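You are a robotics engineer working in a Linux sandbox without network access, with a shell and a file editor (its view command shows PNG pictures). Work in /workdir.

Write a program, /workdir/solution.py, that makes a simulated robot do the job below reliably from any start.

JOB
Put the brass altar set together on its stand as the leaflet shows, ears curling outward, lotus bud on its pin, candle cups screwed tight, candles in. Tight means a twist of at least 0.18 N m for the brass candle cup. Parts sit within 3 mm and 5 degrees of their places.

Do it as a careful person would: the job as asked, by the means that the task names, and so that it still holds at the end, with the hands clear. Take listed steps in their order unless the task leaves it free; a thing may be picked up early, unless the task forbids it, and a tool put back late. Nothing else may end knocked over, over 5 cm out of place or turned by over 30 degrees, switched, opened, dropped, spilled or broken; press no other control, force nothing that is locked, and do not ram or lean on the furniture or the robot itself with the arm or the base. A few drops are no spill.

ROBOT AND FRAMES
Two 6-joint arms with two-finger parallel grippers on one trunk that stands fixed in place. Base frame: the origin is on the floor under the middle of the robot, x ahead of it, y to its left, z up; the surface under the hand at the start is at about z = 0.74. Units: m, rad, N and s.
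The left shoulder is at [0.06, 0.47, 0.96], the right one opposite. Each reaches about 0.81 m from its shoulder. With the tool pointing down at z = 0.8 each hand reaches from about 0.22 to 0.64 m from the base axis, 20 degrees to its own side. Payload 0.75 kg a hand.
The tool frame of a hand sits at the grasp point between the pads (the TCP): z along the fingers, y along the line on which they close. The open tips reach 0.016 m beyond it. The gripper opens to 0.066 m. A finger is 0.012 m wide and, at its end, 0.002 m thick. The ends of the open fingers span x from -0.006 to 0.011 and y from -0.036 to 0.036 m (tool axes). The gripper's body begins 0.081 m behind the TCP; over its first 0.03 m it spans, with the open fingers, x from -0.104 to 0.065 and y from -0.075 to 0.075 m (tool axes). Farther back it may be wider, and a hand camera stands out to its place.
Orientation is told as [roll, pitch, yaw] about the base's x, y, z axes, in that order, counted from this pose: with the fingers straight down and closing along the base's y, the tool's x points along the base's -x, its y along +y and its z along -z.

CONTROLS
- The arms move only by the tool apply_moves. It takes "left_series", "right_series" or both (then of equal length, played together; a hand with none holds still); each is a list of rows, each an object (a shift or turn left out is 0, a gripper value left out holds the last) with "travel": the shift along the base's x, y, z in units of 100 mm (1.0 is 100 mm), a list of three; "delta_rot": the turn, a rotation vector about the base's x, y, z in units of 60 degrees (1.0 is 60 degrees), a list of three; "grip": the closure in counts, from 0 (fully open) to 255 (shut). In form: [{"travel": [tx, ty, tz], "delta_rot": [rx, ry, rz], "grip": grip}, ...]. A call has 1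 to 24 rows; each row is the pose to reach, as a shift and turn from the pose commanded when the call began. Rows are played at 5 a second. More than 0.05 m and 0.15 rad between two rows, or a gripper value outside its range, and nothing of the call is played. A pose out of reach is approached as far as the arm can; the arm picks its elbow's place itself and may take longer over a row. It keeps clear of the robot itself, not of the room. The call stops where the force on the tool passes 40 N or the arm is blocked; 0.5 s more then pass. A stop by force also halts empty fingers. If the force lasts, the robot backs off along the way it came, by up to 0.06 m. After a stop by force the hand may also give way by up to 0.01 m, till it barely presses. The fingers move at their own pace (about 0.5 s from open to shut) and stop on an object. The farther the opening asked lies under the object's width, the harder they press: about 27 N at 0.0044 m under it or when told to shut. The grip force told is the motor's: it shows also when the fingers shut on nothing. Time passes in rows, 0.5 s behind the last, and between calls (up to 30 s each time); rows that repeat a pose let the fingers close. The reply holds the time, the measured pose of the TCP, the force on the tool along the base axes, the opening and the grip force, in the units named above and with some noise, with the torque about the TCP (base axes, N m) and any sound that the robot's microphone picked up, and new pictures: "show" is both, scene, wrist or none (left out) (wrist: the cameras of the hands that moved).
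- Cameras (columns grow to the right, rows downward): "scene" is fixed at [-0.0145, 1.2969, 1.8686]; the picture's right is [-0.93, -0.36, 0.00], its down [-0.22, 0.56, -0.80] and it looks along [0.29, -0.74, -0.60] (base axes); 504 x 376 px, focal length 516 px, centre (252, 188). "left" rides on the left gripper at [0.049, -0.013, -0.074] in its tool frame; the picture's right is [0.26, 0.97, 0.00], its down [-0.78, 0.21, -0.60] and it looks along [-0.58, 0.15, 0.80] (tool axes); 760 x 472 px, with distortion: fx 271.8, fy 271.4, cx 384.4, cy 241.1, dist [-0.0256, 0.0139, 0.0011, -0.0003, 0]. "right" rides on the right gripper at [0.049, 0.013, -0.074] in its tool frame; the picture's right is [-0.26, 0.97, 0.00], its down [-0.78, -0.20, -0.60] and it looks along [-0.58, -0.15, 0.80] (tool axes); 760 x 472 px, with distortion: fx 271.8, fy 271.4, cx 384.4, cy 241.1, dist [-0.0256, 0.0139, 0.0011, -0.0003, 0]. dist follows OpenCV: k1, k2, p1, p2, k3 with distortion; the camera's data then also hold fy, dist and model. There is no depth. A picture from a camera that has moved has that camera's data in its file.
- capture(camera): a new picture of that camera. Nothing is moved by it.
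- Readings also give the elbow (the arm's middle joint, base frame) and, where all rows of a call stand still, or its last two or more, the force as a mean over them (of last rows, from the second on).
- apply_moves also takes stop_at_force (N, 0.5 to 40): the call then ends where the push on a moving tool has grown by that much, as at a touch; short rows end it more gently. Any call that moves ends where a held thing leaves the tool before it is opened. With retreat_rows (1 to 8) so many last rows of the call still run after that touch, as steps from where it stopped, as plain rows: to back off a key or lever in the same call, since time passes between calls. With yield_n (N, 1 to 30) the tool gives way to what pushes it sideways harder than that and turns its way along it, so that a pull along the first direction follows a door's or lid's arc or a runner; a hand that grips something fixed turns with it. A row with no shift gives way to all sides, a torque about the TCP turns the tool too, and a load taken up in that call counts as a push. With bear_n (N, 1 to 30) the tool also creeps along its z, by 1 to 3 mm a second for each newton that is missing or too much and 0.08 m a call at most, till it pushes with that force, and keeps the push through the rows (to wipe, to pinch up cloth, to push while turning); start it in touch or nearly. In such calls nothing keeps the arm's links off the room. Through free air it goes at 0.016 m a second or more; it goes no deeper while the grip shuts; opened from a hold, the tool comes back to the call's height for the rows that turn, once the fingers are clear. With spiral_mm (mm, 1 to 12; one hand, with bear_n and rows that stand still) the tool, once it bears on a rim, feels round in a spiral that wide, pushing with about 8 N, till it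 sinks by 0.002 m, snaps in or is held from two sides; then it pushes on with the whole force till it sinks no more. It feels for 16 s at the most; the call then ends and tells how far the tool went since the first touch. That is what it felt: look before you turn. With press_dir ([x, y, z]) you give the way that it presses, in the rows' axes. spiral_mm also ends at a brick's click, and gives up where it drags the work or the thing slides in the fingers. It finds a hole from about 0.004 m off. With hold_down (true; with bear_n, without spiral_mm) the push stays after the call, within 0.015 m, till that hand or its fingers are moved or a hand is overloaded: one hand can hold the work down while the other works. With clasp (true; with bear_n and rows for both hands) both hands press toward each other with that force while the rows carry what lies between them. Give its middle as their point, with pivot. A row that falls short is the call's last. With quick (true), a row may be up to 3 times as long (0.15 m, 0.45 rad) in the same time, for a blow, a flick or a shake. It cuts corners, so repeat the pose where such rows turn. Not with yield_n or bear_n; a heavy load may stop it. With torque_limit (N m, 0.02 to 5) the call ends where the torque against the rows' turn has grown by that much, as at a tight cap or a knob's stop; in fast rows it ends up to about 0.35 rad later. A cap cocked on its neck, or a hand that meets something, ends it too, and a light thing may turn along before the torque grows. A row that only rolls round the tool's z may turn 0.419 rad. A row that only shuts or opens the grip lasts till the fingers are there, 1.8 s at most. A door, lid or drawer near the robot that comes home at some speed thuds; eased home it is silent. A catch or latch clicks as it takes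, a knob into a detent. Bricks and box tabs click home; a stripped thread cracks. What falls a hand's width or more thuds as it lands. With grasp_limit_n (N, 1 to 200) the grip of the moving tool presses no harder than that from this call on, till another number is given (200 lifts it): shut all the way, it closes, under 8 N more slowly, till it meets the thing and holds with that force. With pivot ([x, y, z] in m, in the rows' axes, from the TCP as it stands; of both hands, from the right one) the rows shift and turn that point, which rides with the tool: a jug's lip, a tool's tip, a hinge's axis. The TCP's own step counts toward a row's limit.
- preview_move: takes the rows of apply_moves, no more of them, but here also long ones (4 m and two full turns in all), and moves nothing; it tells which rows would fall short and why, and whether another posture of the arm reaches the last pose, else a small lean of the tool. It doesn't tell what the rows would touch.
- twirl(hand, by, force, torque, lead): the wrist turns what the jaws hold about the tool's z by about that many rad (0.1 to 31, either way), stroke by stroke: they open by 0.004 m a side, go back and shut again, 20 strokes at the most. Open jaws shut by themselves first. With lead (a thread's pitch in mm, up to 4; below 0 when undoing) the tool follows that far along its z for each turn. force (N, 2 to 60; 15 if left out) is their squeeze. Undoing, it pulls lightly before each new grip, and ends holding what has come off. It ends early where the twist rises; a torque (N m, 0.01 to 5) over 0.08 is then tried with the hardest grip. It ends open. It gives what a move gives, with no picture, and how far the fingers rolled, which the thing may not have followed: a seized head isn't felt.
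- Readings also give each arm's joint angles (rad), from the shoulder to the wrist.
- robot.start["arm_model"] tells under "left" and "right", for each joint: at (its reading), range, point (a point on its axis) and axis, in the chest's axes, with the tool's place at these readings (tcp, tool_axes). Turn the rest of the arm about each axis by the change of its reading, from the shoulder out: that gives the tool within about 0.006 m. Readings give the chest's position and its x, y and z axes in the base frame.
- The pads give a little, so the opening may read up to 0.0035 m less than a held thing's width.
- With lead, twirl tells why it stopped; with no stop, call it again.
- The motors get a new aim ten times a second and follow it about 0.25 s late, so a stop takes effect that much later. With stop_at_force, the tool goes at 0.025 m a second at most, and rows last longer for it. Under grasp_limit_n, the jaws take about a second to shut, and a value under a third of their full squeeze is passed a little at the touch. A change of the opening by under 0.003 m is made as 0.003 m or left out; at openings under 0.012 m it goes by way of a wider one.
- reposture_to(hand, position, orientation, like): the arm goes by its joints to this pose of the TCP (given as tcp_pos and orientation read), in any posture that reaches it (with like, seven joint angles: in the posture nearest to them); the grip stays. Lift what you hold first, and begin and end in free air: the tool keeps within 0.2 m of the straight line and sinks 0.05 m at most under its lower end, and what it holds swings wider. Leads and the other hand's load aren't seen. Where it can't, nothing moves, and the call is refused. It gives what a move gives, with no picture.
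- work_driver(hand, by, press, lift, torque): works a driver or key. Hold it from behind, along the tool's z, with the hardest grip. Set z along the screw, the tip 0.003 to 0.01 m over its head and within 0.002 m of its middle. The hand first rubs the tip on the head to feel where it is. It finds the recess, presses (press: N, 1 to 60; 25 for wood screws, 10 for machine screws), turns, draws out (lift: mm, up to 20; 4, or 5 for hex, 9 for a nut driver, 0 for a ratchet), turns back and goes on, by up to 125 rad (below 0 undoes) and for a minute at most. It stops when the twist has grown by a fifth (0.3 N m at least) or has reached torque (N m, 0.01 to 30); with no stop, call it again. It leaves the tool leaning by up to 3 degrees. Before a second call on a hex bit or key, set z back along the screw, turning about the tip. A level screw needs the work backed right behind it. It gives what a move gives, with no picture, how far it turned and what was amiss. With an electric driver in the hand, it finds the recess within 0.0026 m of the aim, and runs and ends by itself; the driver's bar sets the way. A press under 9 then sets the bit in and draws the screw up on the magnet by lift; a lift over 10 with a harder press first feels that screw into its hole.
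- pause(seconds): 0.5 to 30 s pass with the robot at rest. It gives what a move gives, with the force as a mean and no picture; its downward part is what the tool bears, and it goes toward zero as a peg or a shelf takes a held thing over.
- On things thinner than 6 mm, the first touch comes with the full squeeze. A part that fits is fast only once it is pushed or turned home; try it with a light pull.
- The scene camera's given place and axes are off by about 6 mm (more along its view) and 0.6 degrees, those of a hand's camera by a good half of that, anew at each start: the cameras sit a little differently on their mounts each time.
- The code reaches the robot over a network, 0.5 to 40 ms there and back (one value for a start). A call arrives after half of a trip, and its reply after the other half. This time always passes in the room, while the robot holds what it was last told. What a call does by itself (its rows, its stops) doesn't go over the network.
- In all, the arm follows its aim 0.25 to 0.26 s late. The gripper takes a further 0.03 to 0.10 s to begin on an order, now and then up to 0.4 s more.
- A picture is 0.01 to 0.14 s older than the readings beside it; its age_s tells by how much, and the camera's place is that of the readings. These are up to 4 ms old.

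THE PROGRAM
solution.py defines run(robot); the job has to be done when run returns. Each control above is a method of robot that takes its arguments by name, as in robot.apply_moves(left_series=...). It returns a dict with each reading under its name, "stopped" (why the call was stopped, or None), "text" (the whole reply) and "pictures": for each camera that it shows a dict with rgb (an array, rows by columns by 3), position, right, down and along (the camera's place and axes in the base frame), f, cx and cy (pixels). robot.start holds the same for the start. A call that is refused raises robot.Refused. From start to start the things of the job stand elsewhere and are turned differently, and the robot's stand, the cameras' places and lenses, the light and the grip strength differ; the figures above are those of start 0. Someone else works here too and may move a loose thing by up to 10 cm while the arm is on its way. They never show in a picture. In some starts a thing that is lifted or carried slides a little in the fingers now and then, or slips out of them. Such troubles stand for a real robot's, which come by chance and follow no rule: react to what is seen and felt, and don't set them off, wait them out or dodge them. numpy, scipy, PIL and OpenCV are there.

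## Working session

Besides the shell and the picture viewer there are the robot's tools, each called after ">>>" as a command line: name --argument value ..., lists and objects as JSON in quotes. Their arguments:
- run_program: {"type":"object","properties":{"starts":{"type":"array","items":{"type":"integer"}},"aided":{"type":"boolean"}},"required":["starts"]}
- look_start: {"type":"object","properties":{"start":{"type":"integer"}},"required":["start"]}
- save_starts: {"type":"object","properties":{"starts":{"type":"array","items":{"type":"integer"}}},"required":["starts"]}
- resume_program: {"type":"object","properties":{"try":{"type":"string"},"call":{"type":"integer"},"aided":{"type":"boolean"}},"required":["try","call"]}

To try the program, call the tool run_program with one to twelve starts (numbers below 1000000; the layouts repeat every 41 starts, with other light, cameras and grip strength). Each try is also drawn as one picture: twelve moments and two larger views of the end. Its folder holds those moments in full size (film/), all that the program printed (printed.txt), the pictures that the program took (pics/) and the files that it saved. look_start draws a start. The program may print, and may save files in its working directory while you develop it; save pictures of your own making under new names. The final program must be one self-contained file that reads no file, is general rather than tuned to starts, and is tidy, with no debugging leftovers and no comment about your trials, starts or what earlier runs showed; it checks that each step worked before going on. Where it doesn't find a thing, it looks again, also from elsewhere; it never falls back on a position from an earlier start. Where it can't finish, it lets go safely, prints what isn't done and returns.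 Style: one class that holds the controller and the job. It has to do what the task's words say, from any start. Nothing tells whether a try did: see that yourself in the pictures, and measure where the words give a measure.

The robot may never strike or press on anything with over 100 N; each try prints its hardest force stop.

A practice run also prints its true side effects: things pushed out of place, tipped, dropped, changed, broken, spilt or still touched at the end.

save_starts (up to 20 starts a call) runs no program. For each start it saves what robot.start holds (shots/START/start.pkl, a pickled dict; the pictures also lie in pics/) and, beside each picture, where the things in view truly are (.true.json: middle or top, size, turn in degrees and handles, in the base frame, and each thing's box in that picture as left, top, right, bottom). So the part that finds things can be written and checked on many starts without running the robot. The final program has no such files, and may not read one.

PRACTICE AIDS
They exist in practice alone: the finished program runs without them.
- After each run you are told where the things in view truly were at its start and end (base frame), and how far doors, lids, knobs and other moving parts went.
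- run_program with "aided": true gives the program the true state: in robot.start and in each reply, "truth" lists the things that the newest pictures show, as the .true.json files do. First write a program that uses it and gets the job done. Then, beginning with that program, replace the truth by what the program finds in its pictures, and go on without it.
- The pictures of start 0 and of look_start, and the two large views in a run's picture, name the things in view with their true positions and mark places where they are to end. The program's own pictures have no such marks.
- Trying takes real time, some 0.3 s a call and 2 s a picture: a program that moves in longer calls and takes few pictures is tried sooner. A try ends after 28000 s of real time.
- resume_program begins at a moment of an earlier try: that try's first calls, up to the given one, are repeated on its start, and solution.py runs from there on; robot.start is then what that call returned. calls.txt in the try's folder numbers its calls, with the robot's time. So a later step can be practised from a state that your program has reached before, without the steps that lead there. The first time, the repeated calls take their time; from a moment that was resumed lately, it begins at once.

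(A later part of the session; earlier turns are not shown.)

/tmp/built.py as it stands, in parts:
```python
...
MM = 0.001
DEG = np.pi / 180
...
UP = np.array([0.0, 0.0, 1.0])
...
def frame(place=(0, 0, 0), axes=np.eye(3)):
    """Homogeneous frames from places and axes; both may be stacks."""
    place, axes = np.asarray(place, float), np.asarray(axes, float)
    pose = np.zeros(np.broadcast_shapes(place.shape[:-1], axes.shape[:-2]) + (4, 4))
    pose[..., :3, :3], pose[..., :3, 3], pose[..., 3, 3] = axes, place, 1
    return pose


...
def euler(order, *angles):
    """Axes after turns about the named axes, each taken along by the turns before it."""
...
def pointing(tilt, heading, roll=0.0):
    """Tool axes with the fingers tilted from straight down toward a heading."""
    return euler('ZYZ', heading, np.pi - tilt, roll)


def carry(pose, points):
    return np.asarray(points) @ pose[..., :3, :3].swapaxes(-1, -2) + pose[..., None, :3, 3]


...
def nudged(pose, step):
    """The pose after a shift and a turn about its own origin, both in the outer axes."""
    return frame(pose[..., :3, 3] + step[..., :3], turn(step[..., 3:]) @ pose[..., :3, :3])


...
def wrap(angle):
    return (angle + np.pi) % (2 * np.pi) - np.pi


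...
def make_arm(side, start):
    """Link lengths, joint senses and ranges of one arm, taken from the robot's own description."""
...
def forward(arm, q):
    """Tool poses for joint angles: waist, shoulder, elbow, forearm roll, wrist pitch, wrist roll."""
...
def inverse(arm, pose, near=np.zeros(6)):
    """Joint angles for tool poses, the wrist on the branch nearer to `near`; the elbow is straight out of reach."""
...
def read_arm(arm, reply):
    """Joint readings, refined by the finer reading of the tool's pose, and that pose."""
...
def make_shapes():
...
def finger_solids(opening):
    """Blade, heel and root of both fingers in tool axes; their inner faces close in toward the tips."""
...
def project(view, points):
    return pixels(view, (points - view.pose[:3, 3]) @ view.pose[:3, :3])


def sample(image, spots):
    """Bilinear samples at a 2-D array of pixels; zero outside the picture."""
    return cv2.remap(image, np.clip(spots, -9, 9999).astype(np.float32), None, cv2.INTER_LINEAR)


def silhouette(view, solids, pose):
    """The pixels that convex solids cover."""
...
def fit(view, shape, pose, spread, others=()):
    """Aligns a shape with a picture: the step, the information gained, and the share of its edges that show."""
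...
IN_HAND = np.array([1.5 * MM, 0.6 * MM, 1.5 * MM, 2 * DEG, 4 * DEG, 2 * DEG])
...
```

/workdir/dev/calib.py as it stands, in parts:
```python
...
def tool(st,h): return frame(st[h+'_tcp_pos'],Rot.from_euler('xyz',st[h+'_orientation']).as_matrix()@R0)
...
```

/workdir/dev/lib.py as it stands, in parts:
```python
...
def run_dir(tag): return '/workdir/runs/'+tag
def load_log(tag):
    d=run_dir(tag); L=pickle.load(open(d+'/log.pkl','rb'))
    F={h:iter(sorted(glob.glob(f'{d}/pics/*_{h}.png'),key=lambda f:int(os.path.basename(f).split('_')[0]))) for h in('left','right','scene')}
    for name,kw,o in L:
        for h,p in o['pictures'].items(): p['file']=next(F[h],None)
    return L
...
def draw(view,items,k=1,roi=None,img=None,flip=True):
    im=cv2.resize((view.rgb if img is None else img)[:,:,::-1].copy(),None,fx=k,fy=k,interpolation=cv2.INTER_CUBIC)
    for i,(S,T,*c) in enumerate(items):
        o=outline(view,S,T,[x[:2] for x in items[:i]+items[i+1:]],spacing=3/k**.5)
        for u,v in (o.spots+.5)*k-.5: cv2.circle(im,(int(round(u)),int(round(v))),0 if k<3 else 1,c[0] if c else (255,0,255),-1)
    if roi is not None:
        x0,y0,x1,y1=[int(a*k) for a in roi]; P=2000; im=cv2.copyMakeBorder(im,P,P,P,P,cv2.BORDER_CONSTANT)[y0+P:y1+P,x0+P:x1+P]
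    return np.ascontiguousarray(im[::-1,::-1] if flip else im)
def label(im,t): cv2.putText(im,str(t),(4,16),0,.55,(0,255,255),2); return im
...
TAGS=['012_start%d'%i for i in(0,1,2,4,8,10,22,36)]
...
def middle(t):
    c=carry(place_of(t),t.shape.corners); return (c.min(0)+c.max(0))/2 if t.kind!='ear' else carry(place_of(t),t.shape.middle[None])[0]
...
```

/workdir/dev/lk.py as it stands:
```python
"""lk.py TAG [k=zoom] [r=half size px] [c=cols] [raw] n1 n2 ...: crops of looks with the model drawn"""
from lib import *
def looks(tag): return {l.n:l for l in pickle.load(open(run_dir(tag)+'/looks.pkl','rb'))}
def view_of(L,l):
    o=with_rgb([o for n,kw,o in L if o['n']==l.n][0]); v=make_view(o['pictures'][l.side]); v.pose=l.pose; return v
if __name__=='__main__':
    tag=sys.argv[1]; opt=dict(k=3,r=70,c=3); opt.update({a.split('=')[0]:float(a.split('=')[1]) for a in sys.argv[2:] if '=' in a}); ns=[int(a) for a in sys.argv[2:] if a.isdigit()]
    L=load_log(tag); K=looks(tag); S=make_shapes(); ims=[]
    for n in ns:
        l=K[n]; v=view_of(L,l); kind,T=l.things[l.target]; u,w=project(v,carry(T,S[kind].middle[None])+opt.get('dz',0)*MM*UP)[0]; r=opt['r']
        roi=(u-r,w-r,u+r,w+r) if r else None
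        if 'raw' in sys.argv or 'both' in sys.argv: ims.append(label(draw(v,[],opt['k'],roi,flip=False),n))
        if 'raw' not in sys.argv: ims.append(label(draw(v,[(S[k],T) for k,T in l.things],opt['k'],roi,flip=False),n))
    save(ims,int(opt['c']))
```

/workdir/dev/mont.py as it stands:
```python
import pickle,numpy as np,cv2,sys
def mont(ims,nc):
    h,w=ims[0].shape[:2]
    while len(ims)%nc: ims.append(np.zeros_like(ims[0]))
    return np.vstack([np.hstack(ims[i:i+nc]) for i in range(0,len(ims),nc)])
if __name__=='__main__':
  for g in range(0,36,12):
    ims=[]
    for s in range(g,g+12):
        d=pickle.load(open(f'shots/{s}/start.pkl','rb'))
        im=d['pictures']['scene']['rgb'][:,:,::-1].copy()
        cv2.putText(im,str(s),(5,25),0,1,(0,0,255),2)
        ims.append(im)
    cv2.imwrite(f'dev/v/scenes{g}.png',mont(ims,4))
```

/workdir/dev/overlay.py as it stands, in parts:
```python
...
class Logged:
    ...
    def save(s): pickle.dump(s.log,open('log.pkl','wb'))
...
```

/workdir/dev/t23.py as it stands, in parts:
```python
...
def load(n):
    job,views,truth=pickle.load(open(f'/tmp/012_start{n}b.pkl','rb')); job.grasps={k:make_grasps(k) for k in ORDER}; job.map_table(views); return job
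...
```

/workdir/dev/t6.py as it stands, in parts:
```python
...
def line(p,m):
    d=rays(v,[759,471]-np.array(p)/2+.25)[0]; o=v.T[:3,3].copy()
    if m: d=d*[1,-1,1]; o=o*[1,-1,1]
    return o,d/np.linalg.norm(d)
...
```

```bash
cd /workdir/dev && ls ../runs | tr '\n' ' '; cat > t40.py <<'E'
from lib import *
from scipy.optimize import least_squares
def rows_of(tag):
    L=load_log(tag); st=L[0][2]
    if 'arm_model' not in st: st=load_log('014_start1')[0][2]
    arms={s:make_arm(s,st) for s in('left','right')}; aim={}; q={s:read_arm(arms[s],L[0][2])[0] for s in arms}; out=[]
    try: K={l.n:l for l in pickle.load(open(run_dir(tag)+'/looks.pkl','rb'))}
    except Exception: K={}
    kind=None
    for name,kw,o in L[1:]:
        if o['n'] in K: kind=K[o['n']].things[K[o['n']].target][0]
        if name=='reposture_to': s=kw['hand']; aim[s]=frame(kw['position'],euler('ZYX',*kw['orientation'][::-1])@pointing(0,0))
        elif name=='apply_moves':
            s='left' if 'left_series' in kw else 'right'; r=kw[s+'_series'][-1]
            if s in aim: aim[s]=nudged(aim[s],np.r_[np.array(r['travel'])/10,np.array(r['delta_rot'])*60*DEG])
        else: aim={}; continue
        a=arms[s]; q1=read_arm(a,o)[0]
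        if o.get('stopped') or 'out of reach' in o['text']: aim.pop(s,None)
        if s in aim:
            A=inverse(a,aim[s],q1); out.append(Record(tag=tag,n=o['n'],name=name,side=s,arm=a,q=q1,dq=q1-q[s],lag=wrap(A-q1),held=kind if o[s+'_finger_force']>8 else None,F=np.array(o[s+'_contact_force'])))
        q[s]=q1
    return out
if __name__=='__main__':
    R=[r for t in TAGS+['014_start1','024_start1'] for r in rows_of(t)]
    pickle.dump(R,open('/tmp/lagrows.pkl','wb')); print(len(R))
    def feats(r):
        a,q=r.arm,r.q; T=forward(a,q); fore=euler('ZY',q[0],q[1]+q[2]); up=euler('ZY',q[0],q[1]+a.crank)
        out=euler('Z',q[0])[:,0]
        return np.array([up[:,2]@out,fore[:,2]@out,T[:3,2]@out]),a
    for j in (1,2):
      for sel in ('reposture_to','apply_moves'):
        S=[r for r in R if r.held is None and abs(r.dq[j])>1.5*DEG and r.name==sel]
        X=np.array([np.r_[1,feats(r)[0]] for r in S]); s=np.array([np.sign(r.dq[j]) for r in S]); y=np.degrees([r.lag[j] for r in S])
        def model(p): sag=X@p[:4]; return sag+s*(p[4]+p[5]*abs(sag))
        f=least_squares(lambda p:model(p)-y,np.array([0,-.5,-.5,-.2,.3,.1]),loss='soft_l1',f_scale=.2)
        e=y-model(f.x); print(j,sel,len(S),f.x,'res',e.std(),'raw',np.std(y-np.c_[1+0*s,s]@np.linalg.lstsq(np.c_[1+0*s,s],y,rcond=None)[0]))
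        for t in sorted({r.tag for r in S}):
            for sd in('left','right'):
                m=np.array([r.tag==t and r.side==sd for r in S])
                if m.sum()>3: print('   ',t,sd,m.sum(),'mean %.2f fr %.2f sd %.2f'%(e[m].mean(),(e*s)[m].mean(),e[m].std()),end=';')
        print()
E
python3 t40.py
```

```text
002_start1 004_start0 005_start0 006_start0 007_start0 008_start0 009_start0 010_start0 011_start0 011_start8 012_start0 012_start1 012_start10 012_start2 012_start22 012_start36 012_start4 012_start8 013_start1 014_start1 015_start1 016_start1 017_start1 018_start1 019_start1 020_start1 021_start1 022_start1 023_start1 024_start1 1340
1 reposture_to 198 [-0.12 -0.83 -0.49 -0.13  0.06  0.72] res 0.0977492791058407 raw 0.25132985599856567
    012_start0 left 7 mean 0.01 fr -0.05 sd 0.09;    012_start0 right 8 mean 0.01 fr -0.03 sd 0.06;    012_start1 left 7 mean 0.02 fr -0.04 sd 0.07;    012_start1 right 8 mean -0.02 fr 0.01 sd 0.09;    012_start10 left 7 mean 0.05 fr 0.02 sd 0.09;    012_start10 right 8 mean 0.04 fr 0.03 sd 0.08;    012_start2 left 7 mean 0.06 fr 0.06 sd 0.08;    012_start2 right 8 mean -0.05 fr 0.01 sd 0.08;    012_start22 left 7 mean -0.02 fr -0.03 sd 0.13;    012_start22 right 8 mean 0.00 fr 0.06 sd 0.11;    012_start36 left 7 mean -0.01 fr 0.04 sd 0.07;    012_start36 right 8 mean 0.04 fr -0.01 sd 0.12;    012_start4 left 7 mean -0.04 fr -0.05 sd 0.10;    012_start4 right 8 mean 0.06 fr 0.03 sd 0.11;    012_start8 left 7 mean 0.04 fr -0.05 sd 0.08;    012_start8 right 8 mean -0.06 fr 0.04 sd 0.05;    014_start1 left 20 mean 0.03 fr -0.03 sd 0.10;    014_start1 right 31 mean -0.05 fr -0.00 sd 0.09;    024_start1 left 12 mean 0.01 fr 0.05 sd 0.09;    024_start1 right 15 mean 0.01 fr -0.01 sd 0.09;
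1 apply_moves 72 [ 0.26 -0.96 -0.72 -0.67  0.33  0.41] res 0.1867722489869695 raw 0.26522511290706796
    014_start1 left 12 mean 0.01 fr 0.02 sd 0.14;    014_start1 right 21 mean -0.03 fr -0.04 sd 0.20;    024_start1 left 27 mean 0.05 fr 0.03 sd 0.20;    024_start1 right 12 mean -0.06 fr -0.04 sd 0.13;
2 reposture_to 202 [ 0.02  0.   -0.48 -0.01  0.15  0.83] res 0.1681780628879648 raw 0.1698886820577505
    012_start0 left 7 mean -0.03 fr -0.07 sd 0.12;    012_start0 right 9 mean 0.02 fr 0.01 sd 0.11;    012_start1 left 8 mean 0.01 fr -0.05 sd 0.08;    012_start1 right 8 mean -0.03 fr 0.05 sd 0.13;    012_start10 left 8 mean -0.08 fr 0.08 sd 0.12;    012_start10 right 9 mean -0.04 fr 0.00 sd 0.12;    012_start2 left 7 mean -0.09 fr 0.11 sd 0.12;    012_start2 right 9 mean 0.07 fr 0.09 sd 0.11;    012_start22 left 8 mean 0.00 fr -0.07 sd 0.18;    012_start22 right 8 mean -0.05 fr 0.04 sd 0.17;    012_start36 left 8 mean 0.04 fr -0.01 sd 0.11;    012_start36 right 8 mean -0.03 fr 0.12 sd 0.18;    012_start4 left 8 mean 0.13 fr -0.17 sd 0.26;    012_start4 right 9 mean -0.06 fr 0.02 sd 0.15;    012_start8 left 8 mean -0.10 fr -0.12 sd 0.18;    012_start8 right 9 mean 0.07 fr -0.07 sd 0.11;    014_start1 left 20 mean 0.01 fr -0.04 sd 0.17;    014_start1 right 30 mean 0.03 fr 0.01 sd 0.15;    024_start1 left 10 mean 0.14 fr -0.04 sd 0.24;    024_start1 right 11 mean -0.03 fr 0.09 sd 0.18;
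2 apply_moves 54 [-0.33  0.35 -0.44  0.18  0.69 -0.72] res 0.41082621358421983 raw 0.42803454275252695
    014_start1 left 4 mean -0.02 fr -0.02 sd 0.10;    014_start1 right 12 mean 0.15 fr -0.14 sd 0.49;    024_start1 left 28 mean -0.04 fr 0.03 sd 0.34;    024_start1 right 10 mean 0.16 fr -0.11 sd 0.51;
```

```bash
cd /workdir/dev && cat > t41.py <<'E'
from lib import *
from scipy.optimize import least_squares
R=pickle.load(open('/tmp/lagrows.pkl','rb'))
def levers(r):
    a,q=r.arm,r.q
    A1=euler('Z',q[0]); up=euler('ZY',q[0],q[1]+a.crank); fore=euler('ZY',q[0],q[1]+q[2]); ax=fore@euler('ZYZ',*q[3:])
    axes=np.array([UP,A1[:,1],A1[:,1],fore[:,2],(fore@euler('ZY',q[3],0))[:,1],ax[:,2]])
    mom=lambda v:axes@np.cross(v,-UP)
    m=np.array([mom(up[:,2])*[0,1,0,0,0,0],mom(fore[:,2])*[0,1,1,0,0,0],mom(ax[:,2]),mom(ax[:,0])])  # 4 x 6
    return m,np.array([a.upper,a.fore,a.hand,0])@m
M=np.array([levers(r)[0] for r in R]); LD=np.array([levers(r)[1] for r in R])
Y=np.degrees([r.lag for r in R]); DQ=np.degrees([r.dq for r in R]); S=np.sign(DQ)
kinds=sorted({r.held for r in R if r.held}); H=np.array([[r.held==k for k in kinds] for r in R],float)
sw=np.array([r.name=='reposture_to' for r in R]); print(kinds,R[0].arm.upper,R[0].arm.fore,R[0].arm.hand)
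use=(abs(DQ)>2)&sw[:,None]
def model(p):
    w=np.r_[p[:2],7.8*.09,p[2]]; tau=np.einsum('k,nkj->nj',w,M)+(H@p[21:])[:,None]*LD
    sag=-tau*p[3:9]; return sag,p[9:15]+p[15:21]*abs(sag)
def res(p): sag,fr=model(p); return (sag+S*fr-Y)
p0=np.r_[6,4,-.08,[.1]*3,[.5]*3,[.1]*6,[.7]*6,[1]*len(kinds)]
f=least_squares(lambda p:np.r_[res(p)[use],.01*(p-p0)],p0,loss='soft_l1',f_scale=.1); p=f.x
np.set_printoptions(precision=3)
print('moments',p[:3],'soft deg/Nm',p[3:9],'\nf0',p[9:15],'mu',p[15:21],'\nweights',dict(zip(kinds,p[21:].round(2))))
e=res(p)
for nm,u in(('swing',use),('glide>1',(abs(DQ)>1)&~sw[:,None]),('glide .3-1',(abs(DQ)>.3)&(abs(DQ)<1)&~sw[:,None]),('swing .3-2',(abs(DQ)>.3)&(abs(DQ)<2)&sw[:,None])):
    print(nm,[u[:,j].sum() for j in range(6)]); print('   mad',np.array([1.48*np.median(abs(e[u[:,j],j])) for j in range(6)]),'fr excess',np.array([np.median((e*S)[u[:,j],j]) for j in range(6)]),'bias',np.array([np.median(e[u[:,j],j]) for j in range(6)]))
sag,fr=model(p); print('mean fr',fr.mean(0))
for i,r in enumerate(R):
    if r.tag=='024_start1' and 841<=r.n<=866: print(r.n,DQ[i,1:3].round(2),((Y-sag)/fr)[i].round(1),r.F)
E
python3 t41.py
```

```text
['bell', 'cup', 'ear', 'neck', 'pan', 'pot', 'vase'] 0.3058236583392462 0.30003256489921226 0.1997200791107394
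moments [ 6.562  4.518 -0.039] soft deg/Nm [0.1   0.132 0.1   0.63  0.446 1.19 ] 
f0 [0.042 0.208 0.254 0.189 0.252 0.216] mu [0.7   0.568 0.596 0.178 0.328 4.408] 
weights {'bell': np.float64(4.38), 'cup': np.float64(2.24), 'ear': np.float64(0.57), 'neck': np.float64(1.94), 'pan': np.float64(2.59), 'pot': np.float64(5.46), 'vase': np.float64(2.89)}
swing [np.int64(238), np.int64(237), np.int64(232), np.int64(215), np.int64(250), np.int64(259)]
   mad [0.144 0.099 0.179 0.171 0.176 0.204] fr excess [-0.001  0.01  -0.002  0.015  0.008 -0.008] bias [ 0.012  0.     0.005  0.025 -0.    -0.013]
glide>1 [np.int64(77), np.int64(212), np.int64(183), np.int64(194), np.int64(249), np.int64(280)]
   mad [0.149 0.194 0.377 0.318 0.305 0.361] fr excess [-0.097  0.033  0.095  0.028  0.07  -0.036] bias [-0.032 -0.012  0.024  0.121  0.062 -0.123]
glide .3-1 [np.int64(48), np.int64(180), np.int64(250), np.int64(148), np.int64(237), np.int64(179)]
   mad [0.121 0.233 0.355 0.395 0.341 0.375] fr excess [-0.046  0.108  0.175  0.192  0.171  0.213] bias [-0.017  0.076  0.026  0.066 -0.036 -0.045]
swing .3-2 [np.int64(19), np.int64(56), np.int64(53), np.int64(45), np.int64(46), np.int64(28)]
   mad [0.095 0.158 0.202 0.18  0.193 0.388] fr excess [-0.045  0.069  0.102  0.121  0.084  0.262] bias [ 0.016  0.041  0.003  0.001 -0.031  0.021]
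mean fr [0.042 0.889 0.531 0.21  0.293 0.231]
841 [-1.9  22.76] [-3.6 -2.2  1.4  0.8 -2.2 -4.1] [  7.9 -11.9  -7.4]
842 [-0.1   0.26] [-3.3 -2.1  1.   0.4 -1.6 -2.7] [  8.1 -13.1  -6.9]
843 [-0.01 -0.06] [-6.5 -1.6 -1.4 -1.4  1.1 -1.7] [  6.2 -10.8  -9.2]
844 [ 0.   -0.01] [-5.8 -1.6 -1.4 -1.3  1.3 -1.7] [ 5.6 -9.8 -9.7]
845 [-0.03 -0.25] [-7.5  0.2 -1.5 -0.5  1.9 -3.2] [ 1.  -1.3 -5.4]
846 [ 0.03 -0.08] [-5.4  0.2 -1.1 -1.6 -0.7 -2.1] [-2.6  3.7 -4.5]
847 [ 0.01 -0.13] [-1.8  0.3  0.2 -0.8 -1.1 -4.1] [-0.7  1.  -4.5]
848 [-0.03  0.57] [-1.3  0.6  0.5  0.5 -0.5 -5.4] [-0.5  1.1 -3.5]
849 [ 0.03 -0.43] [-1.5  0.7 -1.1  0.3 -1.4 -5.5] [-2.4  6.  -3.9]
850 [ 0.02 -0.55] [-1.7 -1.9 -0.9 -0.6 -0.4 -3.2] [ 2.7 -2.9 -9.2]
851 [ 0.01 -0.1 ] [-1.9 -1.9 -0.8 -0.3 -0.7 -3.7] [  2.   -2.5 -10.2]
852 [-0.02  1.58] [-3.6 -0.1 -0.3 -1.7  1.2  1. ] [ 4.  -4.9 -4.6]
853 [ 0.01 -1.12] [-3.5  0.2 -1.3 -0.3  0.6 -3.7] [-3.1  4.2 -4.9]
854 [-0.03  0.67] [-4.3  0.5 -0.8 -0.1  1.3 -2.7] [ 1.5 -2.6 -3.4]
855 [ 0.   -0.32] [-4.6  0.7 -1.4  0.4  1.  -4.1] [-2.5  7.  -3.9]
856 [ 0.1  -2.29] [ 1.8 -1.9  0.9  0.5 -0.9 -6. ] [ 1.2 -1.5 -7.5]
857 [-0.03 -0.16] [ 1.3 -1.9  1.2  0.1 -1.3 -5.7] [ 4.3 -7.2 -7.1]
858 [-0.02  1.77] [ 5.   0.2  0.9 -0.  -0.9 -4.1] [-0.4  0.3 -3.4]
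859 [-0.03  0.53] [ 6.4  0.3  0.2 -1.   0.2 -3.5] [ 1.4 -2.6 -3.6]
860 [ 0.01 -0.51] [ 8.1  0.4 -0.4 -0.3 -1.2 -4.1] [-2.1  5.3 -4.5]
861 [0.26 0.16] [ 4.7  0.5  0.5 -0.1 -0.3 -3.4] [-1.   2.4 -3.2]
862 [0.22 0.04] [-4.5  0.6  0.6  0.4 -0.7 -4.6] [-1.  -0.6 -3.1]
863 [0.12 0.04] [-4.6  0.7  0.7  0.3 -1.5 -5.6] [-1.9  2.7  0.1]
864 [ 0.03 -0.04] [-0.4  0.9  0.9  0.8 -2.5 -6.9] [-4.1  4.2  1.4]
865 [-0.03  0.5 ] [-7.9 -2.5  0.3 -1.6  2.3  0.2] [ 10.4 -15.2  -9.8]
866 [0. 0.] [-7.9 -2.5  0.3 -1.6  2.3  0.2] [  9.9 -15.3 -11.2]
```

```bash
cd /workdir/dev && cat > t42.py <<'E'
from lib import *
R=pickle.load(open('/tmp/lagrows.pkl','rb'))
D={}
for a,b in zip(R,R[1:]):
    if a.side==b.side and a.tag==b.tag and b.name=='apply_moves' and b.tag[:3] in('014','024'):
        dz=forward(b.arm,b.q)[2,3]-forward(a.arm,a.q)[2,3]
        if abs(dz)>.006: D.setdefault((str(b.held),dz>0),[]).append(b.F[2])
for k in sorted(D): print(k,len(D[k]),np.median(D[k]).round(1))
E
python3 t42.py
cat > t43.py <<'E'
from lk import *
import sys
L=load_log('024_start1'); K=looks('024_start1'); S=make_shapes()
def masked(l):
    v=view_of(L,l); c=silhouette(v,[s*MM for s in finger_solids(l.opening)],l.tool); v.free=cv2.erode(1-c,np.ones((7,7)),borderValue=0).astype(np.float32); return v
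hold=inv(K[975].tool)@K[975].things[K[975].target][1]
for rim in(True,False):
    S['ear'].rim_only=rim
    for n in (975,982,984,993,1001,1008,1048):
        l=K[n]; v=masked(l); T=l.tool@hold; A=np.kron(np.eye(2),l.tool[:3,:3]); out=[]
        for sc in(.15,.4,.8,1.5):
            f=fit(v,S['ear'],T,A@np.diag((IN_HAND*sc)**2)@A.T); out.append('%.2f %.1f %s'%(f.support,f.surprise,(A.T@f.step*np.array([1e3]*3+[57.3]*3)).round(1)))
        print(rim,n,' | '.join(out))
E
python3 t43.py
```

```text
('None', np.False_) 42 1.6
('None', np.True_) 28 -2.4
('bell', np.False_) 35 0.0
('bell', np.True_) 6 -6.6
('cup', np.False_) 3 -0.6
('cup', np.True_) 4 -3.9
('ear', np.False_) 10 0.8
('ear', np.True_) 15 -3.8
('neck', np.False_) 16 1.2
('neck', np.True_) 11 -3.2
('pan', np.False_) 14 0.4
('pan', np.True_) 5 -4.9
('pot', np.False_) 2 -4.0
('pot', np.True_) 3 -7.5
('vase', np.False_) 40 0.2
('vase', np.True_) 9 -4.8
True 975 0.63 0.2 [ 0. -0. -0. -0. -0. -0.] | 0.62 0.2 [ 0.  -0.  -0.  -0.1 -0.  -0.1] | 0.65 0.3 [ 0.  -0.  -0.2 -0.3  0.1 -0.3] | 0.65 0.2 [ 0.1 -0.  -0.3 -0.4  0.2 -0.3]
True 982 0.38 1.7 [ 0.  -0.1  0.2 -0.2 -0.3 -0.2] | 0.51 3.4 [-0.2  0.   0.6 -2.2 -2.2 -0.9] | 0.69 2.2 [-0.4  0.2  1.  -2.8 -2.1 -1. ] | 0.72 0.7 [-0.2 -0.1  0.8 -1.7 -0.4 -0.8]
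True 984 0.41 2.6 [ 0.2 -0.2  0.3 -0.1 -0.1 -0.2] | 0.58 2.0 [ 0.2 -0.4  0.4 -0.2  0.  -0.4] | 0.66 2.9 [-0.2  0.1  0.8 -4.  -2.6 -1.5] | 0.62 1.4 [-0.3  0.2  1.2 -3.6 -1.6 -1.2]
True 993 0.37 2.0 [ 0.1 -0.1  0.2 -0.2 -0.2 -0.1] | 0.55 2.6 [-0.1 -0.1  0.6 -1.6 -1.4 -0.7] | 0.65 2.1 [-0.3  0.1  0.9 -2.7 -2.2 -1. ] | 0.60 0.8 [ 0.2 -0.6  0.   0.5  0.2 -0.6]
True 1001 0.36 2.3 [ 0.1 -0.2  0.3 -0.2 -0.1 -0.2] | 0.55 2.0 [ 0.1 -0.4  0.5 -0.4 -0.  -0.6] | 0.62 2.1 [-0.3  0.1  0.9 -2.7 -1.9 -1.1] | 0.69 0.5 [-0.2 -0.3  0.9 -0.3 -0.8 -0.3]
True 1008 0.40 2.2 [ 0.1 -0.1  0.2 -0.2 -0.1 -0.2] | 0.57 1.9 [ 0.2 -0.3  0.5 -0.6 -0.4 -0.5] | 0.63 1.8 [-0.2  0.   0.9 -2.4 -1.9 -1. ] | 0.69 0.5 [-0.  -0.3  0.7 -0.2 -0.5 -0.3]
True 1048 0.44 2.3 [ 0.2 -0.2  0.2 -0.2 -0.1 -0.1] | 0.54 1.9 [ 0.1 -0.2  0.5 -1.1 -0.7 -0.5] | 0.65 2.0 [-0.1  0.1  0.8 -2.7 -2.2 -0.9] | 0.73 2.0 [-0.1  0.3  1.1 -5.3 -0.8 -1.8]
False 975 0.46 0.6 [ 0.  -0.   0.  -0.1 -0.  -0. ] | 0.40 1.5 [ 0.1 -0.2  0.1 -1.  -0.4 -0.4] | 0.44 1.4 [ 0.2 -0.2  0.2 -2.  -0.4 -0.8] | 0.46 1.1 [ 0.3 -0.2  0.1 -3.   0.5 -1.3]
False 982 0.46 2.1 [ 0.1 -0.1  0.2 -0.3 -0.2 -0.1] | 0.51 3.1 [-0.2  0.1  0.6 -2.  -1.4 -0.7] | 0.66 2.8 [-0.4  0.3  1.2 -3.8 -1.6 -1.3] | 0.65 1.8 [-0.4  0.4  1.5 -4.6 -1.  -1.4]
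False 984 0.42 2.7 [ 0.1 -0.2  0.3 -0.1  0.1 -0.1] | 0.54 1.8 [ 0.1 -0.4  0.5  0.   0.6 -0.3] | 0.55 2.7 [-0.3  0.2  1.1 -3.8 -1.4 -1.3] | 0.57 1.5 [-0.3  0.2  1.4 -3.9 -1.  -1.3]
False 993 0.44 2.4 [ 0.1 -0.2  0.3 -0.2 -0.1 -0.1] | 0.54 1.9 [-0.1 -0.1  0.6 -1.1 -0.5 -0.6] | 0.63 2.8 [-0.3  0.3  1.2 -3.9 -1.3 -1.3] | 0.63 1.6 [-0.4  0.3  1.5 -3.9 -1.  -1.3]
False 1001 0.42 2.5 [ 0.1 -0.2  0.3 -0.2 -0.  -0.1] | 0.53 1.7 [ 0.  -0.3  0.5 -0.1  0.3 -0.4] | 0.60 2.9 [-0.3  0.2  1.2 -3.9 -1.4 -1.4] | 0.60 1.6 [-0.4  0.3  1.5 -3.9 -1.  -1.3]
False 1008 0.44 2.7 [ 0.2 -0.2  0.3 -0.2 -0.1 -0.1] | 0.55 1.7 [ 0.1 -0.3  0.5 -0.1  0.3 -0.4] | 0.57 2.7 [-0.2  0.2  1.1 -3.7 -1.4 -1.3] | 0.59 1.4 [-0.2  0.2  1.3 -3.5 -0.9 -1.2]
False 1048 0.47 2.4 [ 0.2 -0.2  0.3 -0.2  0.  -0.1] | 0.53 1.4 [ 0.1 -0.3  0.4 -0.2  0.3 -0.3] | 0.60 2.8 [-0.2  0.3  1.1 -3.9 -1.6 -1.1] | 0.60 1.6 [-0.2  0.3  1.4 -3.9 -0.9 -1.1]
```

```bash
cd /workdir/dev && cat > t44.py <<'E'
from lk import *
L=load_log('024_start1'); K=looks('024_start1'); S=make_shapes(); S['ear'].rim_only=False
hold=inv(K[975].tool)@K[975].things[K[975].target][1]; ims=[]
for n in(975,982,898):
    l=K[n]; v=view_of(L,l); T=l.tool@hold if n!=898 else l.things[l.target][1]; u,w=project(v,carry(T,S['ear'].middle[None]))[0]; w-=14; roi=(u-40,w-62,u+40,w+62)
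    im=np.clip((v.rgb/255.)**.55*255,0,255).astype(np.uint8)
    ims.append(label(draw(v,[],6,roi,img=im,flip=False),n)); ims.append(label(draw(v,[(S['ear'],T)],6,roi,img=im,flip=False),n))
save([ims[i] for i in(0,2,4,1,3,5)],3)
E
python3 t44.py
```

```text
(no output)
```

View /workdir/dev/v/a.png

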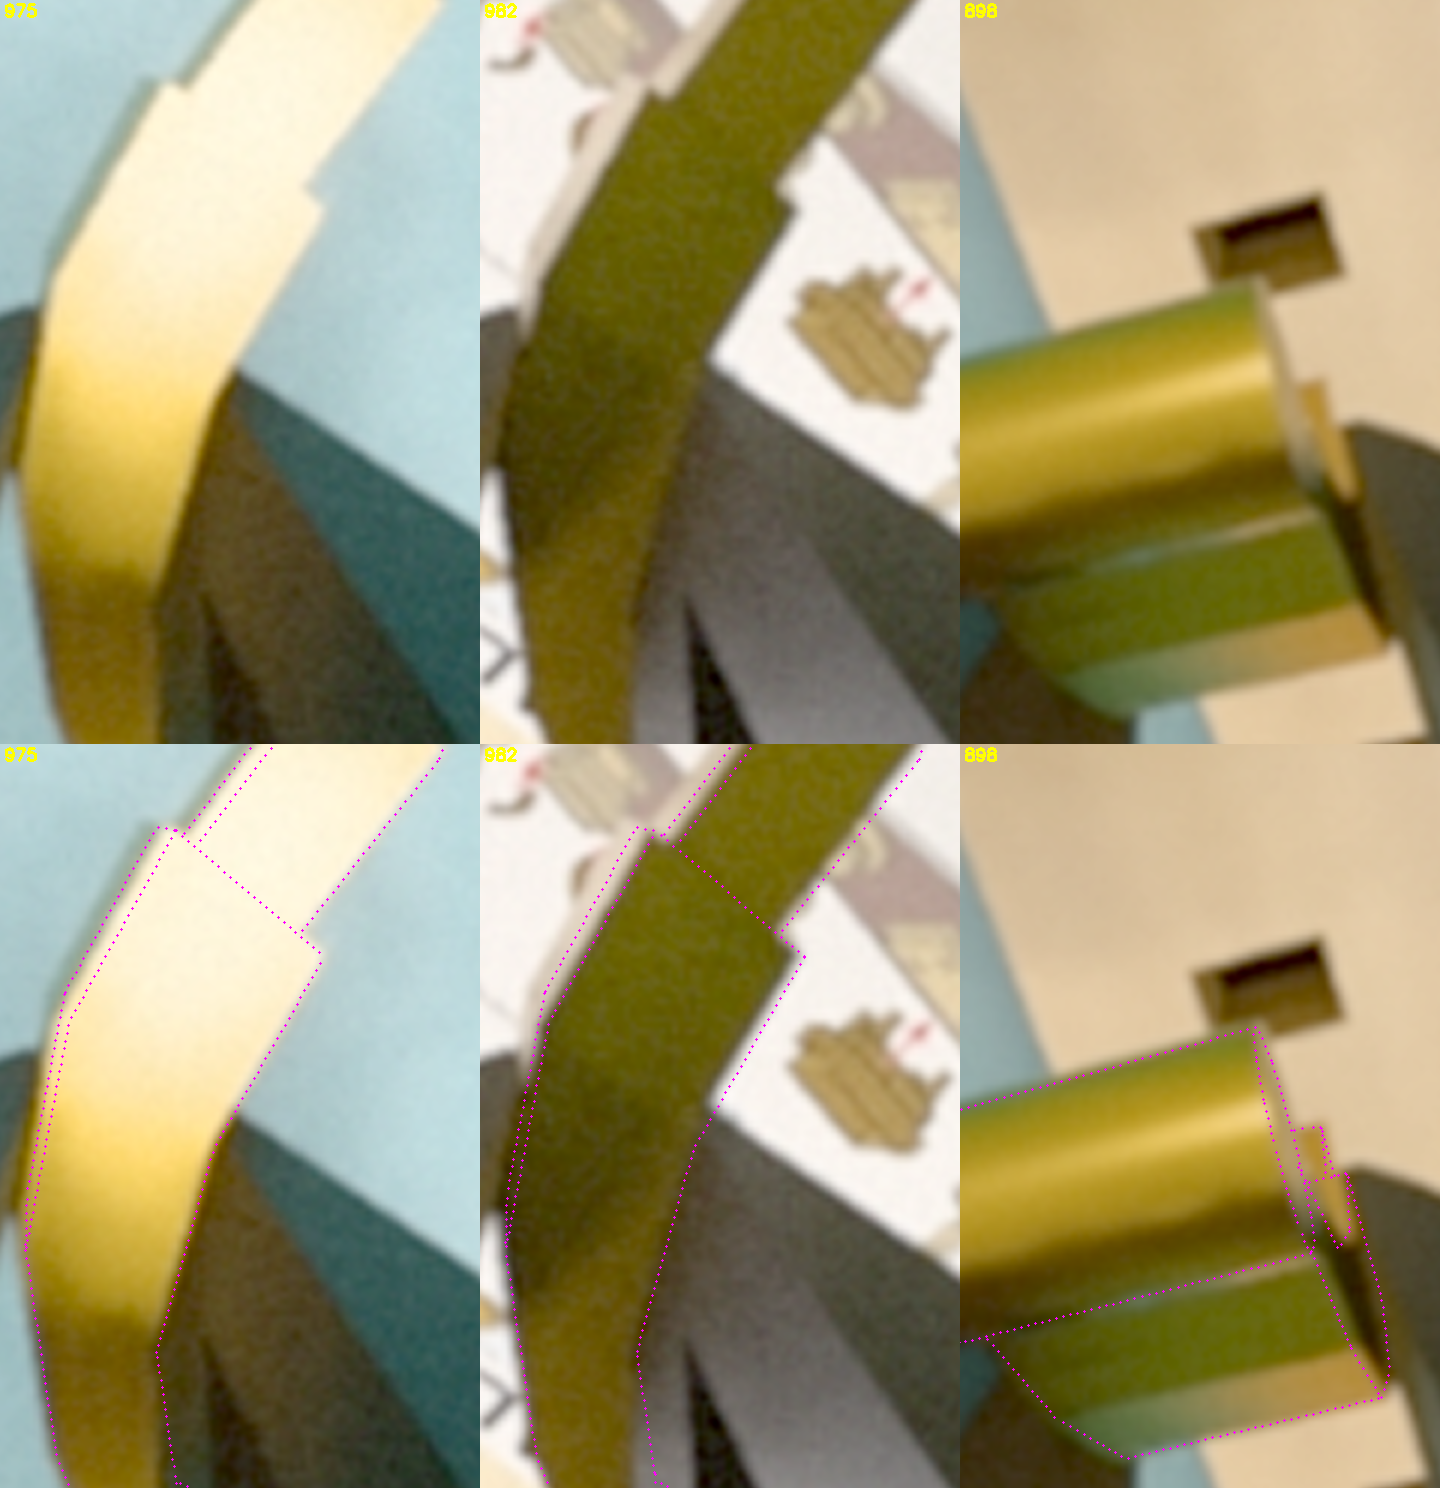

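```bash
cd /workdir/dev && cat > t45.py <<'E'
from lk import *
import lib
S=make_shapes()
old=lib.edges_near
def new(view,line,reach):
    steps = np.arange(-reach, reach + 0.01, 0.5)
    normals = line.normals[:, None]
    spots, tangents = line.spots[:, None] + steps[:, None] * normals, normals[..., ::-1] * [-1, 1]
    ahead, behind = (sum(sample(view.shades, spots + side * normals + k * tangents) for k in (-1, 0, 1)) for side in (0.7, -0.7))
    change = (ahead - behind) / (np.sqrt(ahead.max(1, keepdims=True)*ahead.min(1, keepdims=True)) + 1)
    change = change * 3 ** 0.5 + change.mean(2, keepdims=True) * (3 ** -0.5 - 3 ** 0.5)
    size = norm(change, axis=2) * (sample(view.free, spots) > 0.99)
    before, at, after = size[:, :-2], size[:, 1:-1], size[:, 2:]
    peak = (at >= before) & (at > after) & (before > 0) & (after > 0)
    fine = np.clip((before - after) / np.minimum(before - 2 * at + after, -1e-6), -1, 1) / 4
    return steps[1:-1] + fine, peak * (at ** 2 / (at ** 2 + 0.15 ** 2)) ** 2
K6=np.array([1e3]*3+[57.3]*3); tot={'old':[],'new':[]}
for tag in('014_start1','024_start1'):
    L=load_log(tag); K=looks(tag); O={o['n']:o for _,_,o in L}; holds=[]; last=None
    for n,l in sorted(K.items()):
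        if O[n][l.side+'_finger_force']>8:
            if last!=l.target: holds.append([])
            holds[-1].append(l); last=l.target
        else: last=None
    for h in holds:
        h=h[:3]; kind=h[0].things[h[0].target][0]; hold=inv(h[0].tool)@h[0].things[h[0].target][1]; out=''
        vs=[]
        for l in h:
            v=view_of(L,l); c=silhouette(v,[s*MM for s in finger_solids(l.opening)],l.tool); v.free=cv2.erode(1-c,np.ones((7,7)),borderValue=0).astype(np.float32)
            v.shades=cv2.GaussianBlur(v.rgb.astype(np.float32)+25,(0,0),.7); vs.append(v)
        for nm,fn in(('old',old),('new',new)):
            lib.edges_near=fn; E=[]; sup=[]
            for l,v in zip(h,vs):
                A=np.kron(np.eye(2),l.tool[:3,:3]); f=fit(v,S[kind],l.tool@hold,A@np.diag((IN_HAND*.7)**2)@A.T); E.append(A.T@f.step*K6); sup.append(f.support)
            E=np.array(E); tot[nm].append(np.r_[E[0]-E[1:].mean(0),np.mean(sup)]); out+=' | %s %s %.2f'%(nm,(E[0]-E[1:].mean(0)).round(1),np.mean(sup))
        print(kind,h[0].n,out)
for nm in tot: a=np.array(tot[nm]); print(nm,np.sqrt((a**2).mean(0)))
E
python3 t45.py
```

```text
bell 50  | old [ 0.3 -0.2 -0.5  0.2  0.3 -0.4] 0.60 | new [ 0.3 -0.1 -0.3  0.2  0.3 -0.3] 0.63
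bell 121  | old [ 0.2  0.1 -0.2 -0.3  0.4 -0.2] 0.64 | new [-0.1  0.   0.1 -0.1 -0.2  0. ] 0.67
vase 184  | old [-0.1  0.3 -1.1 -0.6 -1.2  0.1] 0.59 | new [ 0.   0.1 -0.6 -0.3 -0.6  0.1] 0.62
vase 275  | old [-0.3 -0.1  0.3 -0.1  0.3  0. ] 0.58 | new [-0.  -0.1  0.2 -0.   0.3 -0. ] 0.56
pan 329  | old [ 0.2 -0.1  0.1  0.8  0.5  0.3] 0.53 | new [-0.1 -0.  -0.   0.4 -0.1  0. ] 0.55
pan 378  | old [-0.4  0.   0.2 -0.6 -0.4 -0.1] 0.53 | new [-0.2  0.   0.2 -0.4 -0.2  0.2] 0.57
neck 420  | old [-0.3  0.1  0.5  0.1 -0.3 -0.1] 0.59 | new [-0.1 -0.   0.2  0.1  0.1 -0.1] 0.62
neck 514  | old [-0.1  0.1  0.3 -0.2  0.7  0.1] 0.46 | new [-0.1  0.2  0.1 -0.4  0.2  0.2] 0.52
cup 555  | old [ 0.3  0.2 -1.1 -0.3 -0.7  0.2] 0.58 | new [ 0.3  0.2 -0.6 -0.2 -0.1 -0. ] 0.60
cup 703  | old [-0.1  0.5  0.  -0.3  0.3  0.1] 0.48 | new [-0.2  0.3  0.4 -0.2  0.3  0.3] 0.57
pot 835  | old [ 0.6  0.9 -0.6 -0.7  0.5  0.3] 0.43 | new [ 0.9  0.8 -0.3 -0.4  0.9  0.7] 0.48
ear 898  | old [-0.1 -0.   0.1  0.1  0.2 -0.1] 0.65 | new [ 0.8  0.1 -0.7  0.2  0.8  0.1] 0.65
ear 937  | old [ 0.2  0.4 -1.1  0.2 -0.6 -0.1] 0.73 | new [ 0.1  0.1 -0.3  0.1 -0.2 -0. ] 0.75
ear 975  | old [ 0.3 -0.2 -1.   3.3  2.8  1.1] 0.66 | new [-0.1  0.2 -0.2  0.  -0.   0.3] 0.65
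old [0.29 0.32 0.64 0.98 0.92 0.35 0.58]
new [0.35 0.26 0.35 0.26 0.4  0.25 0.61]
```

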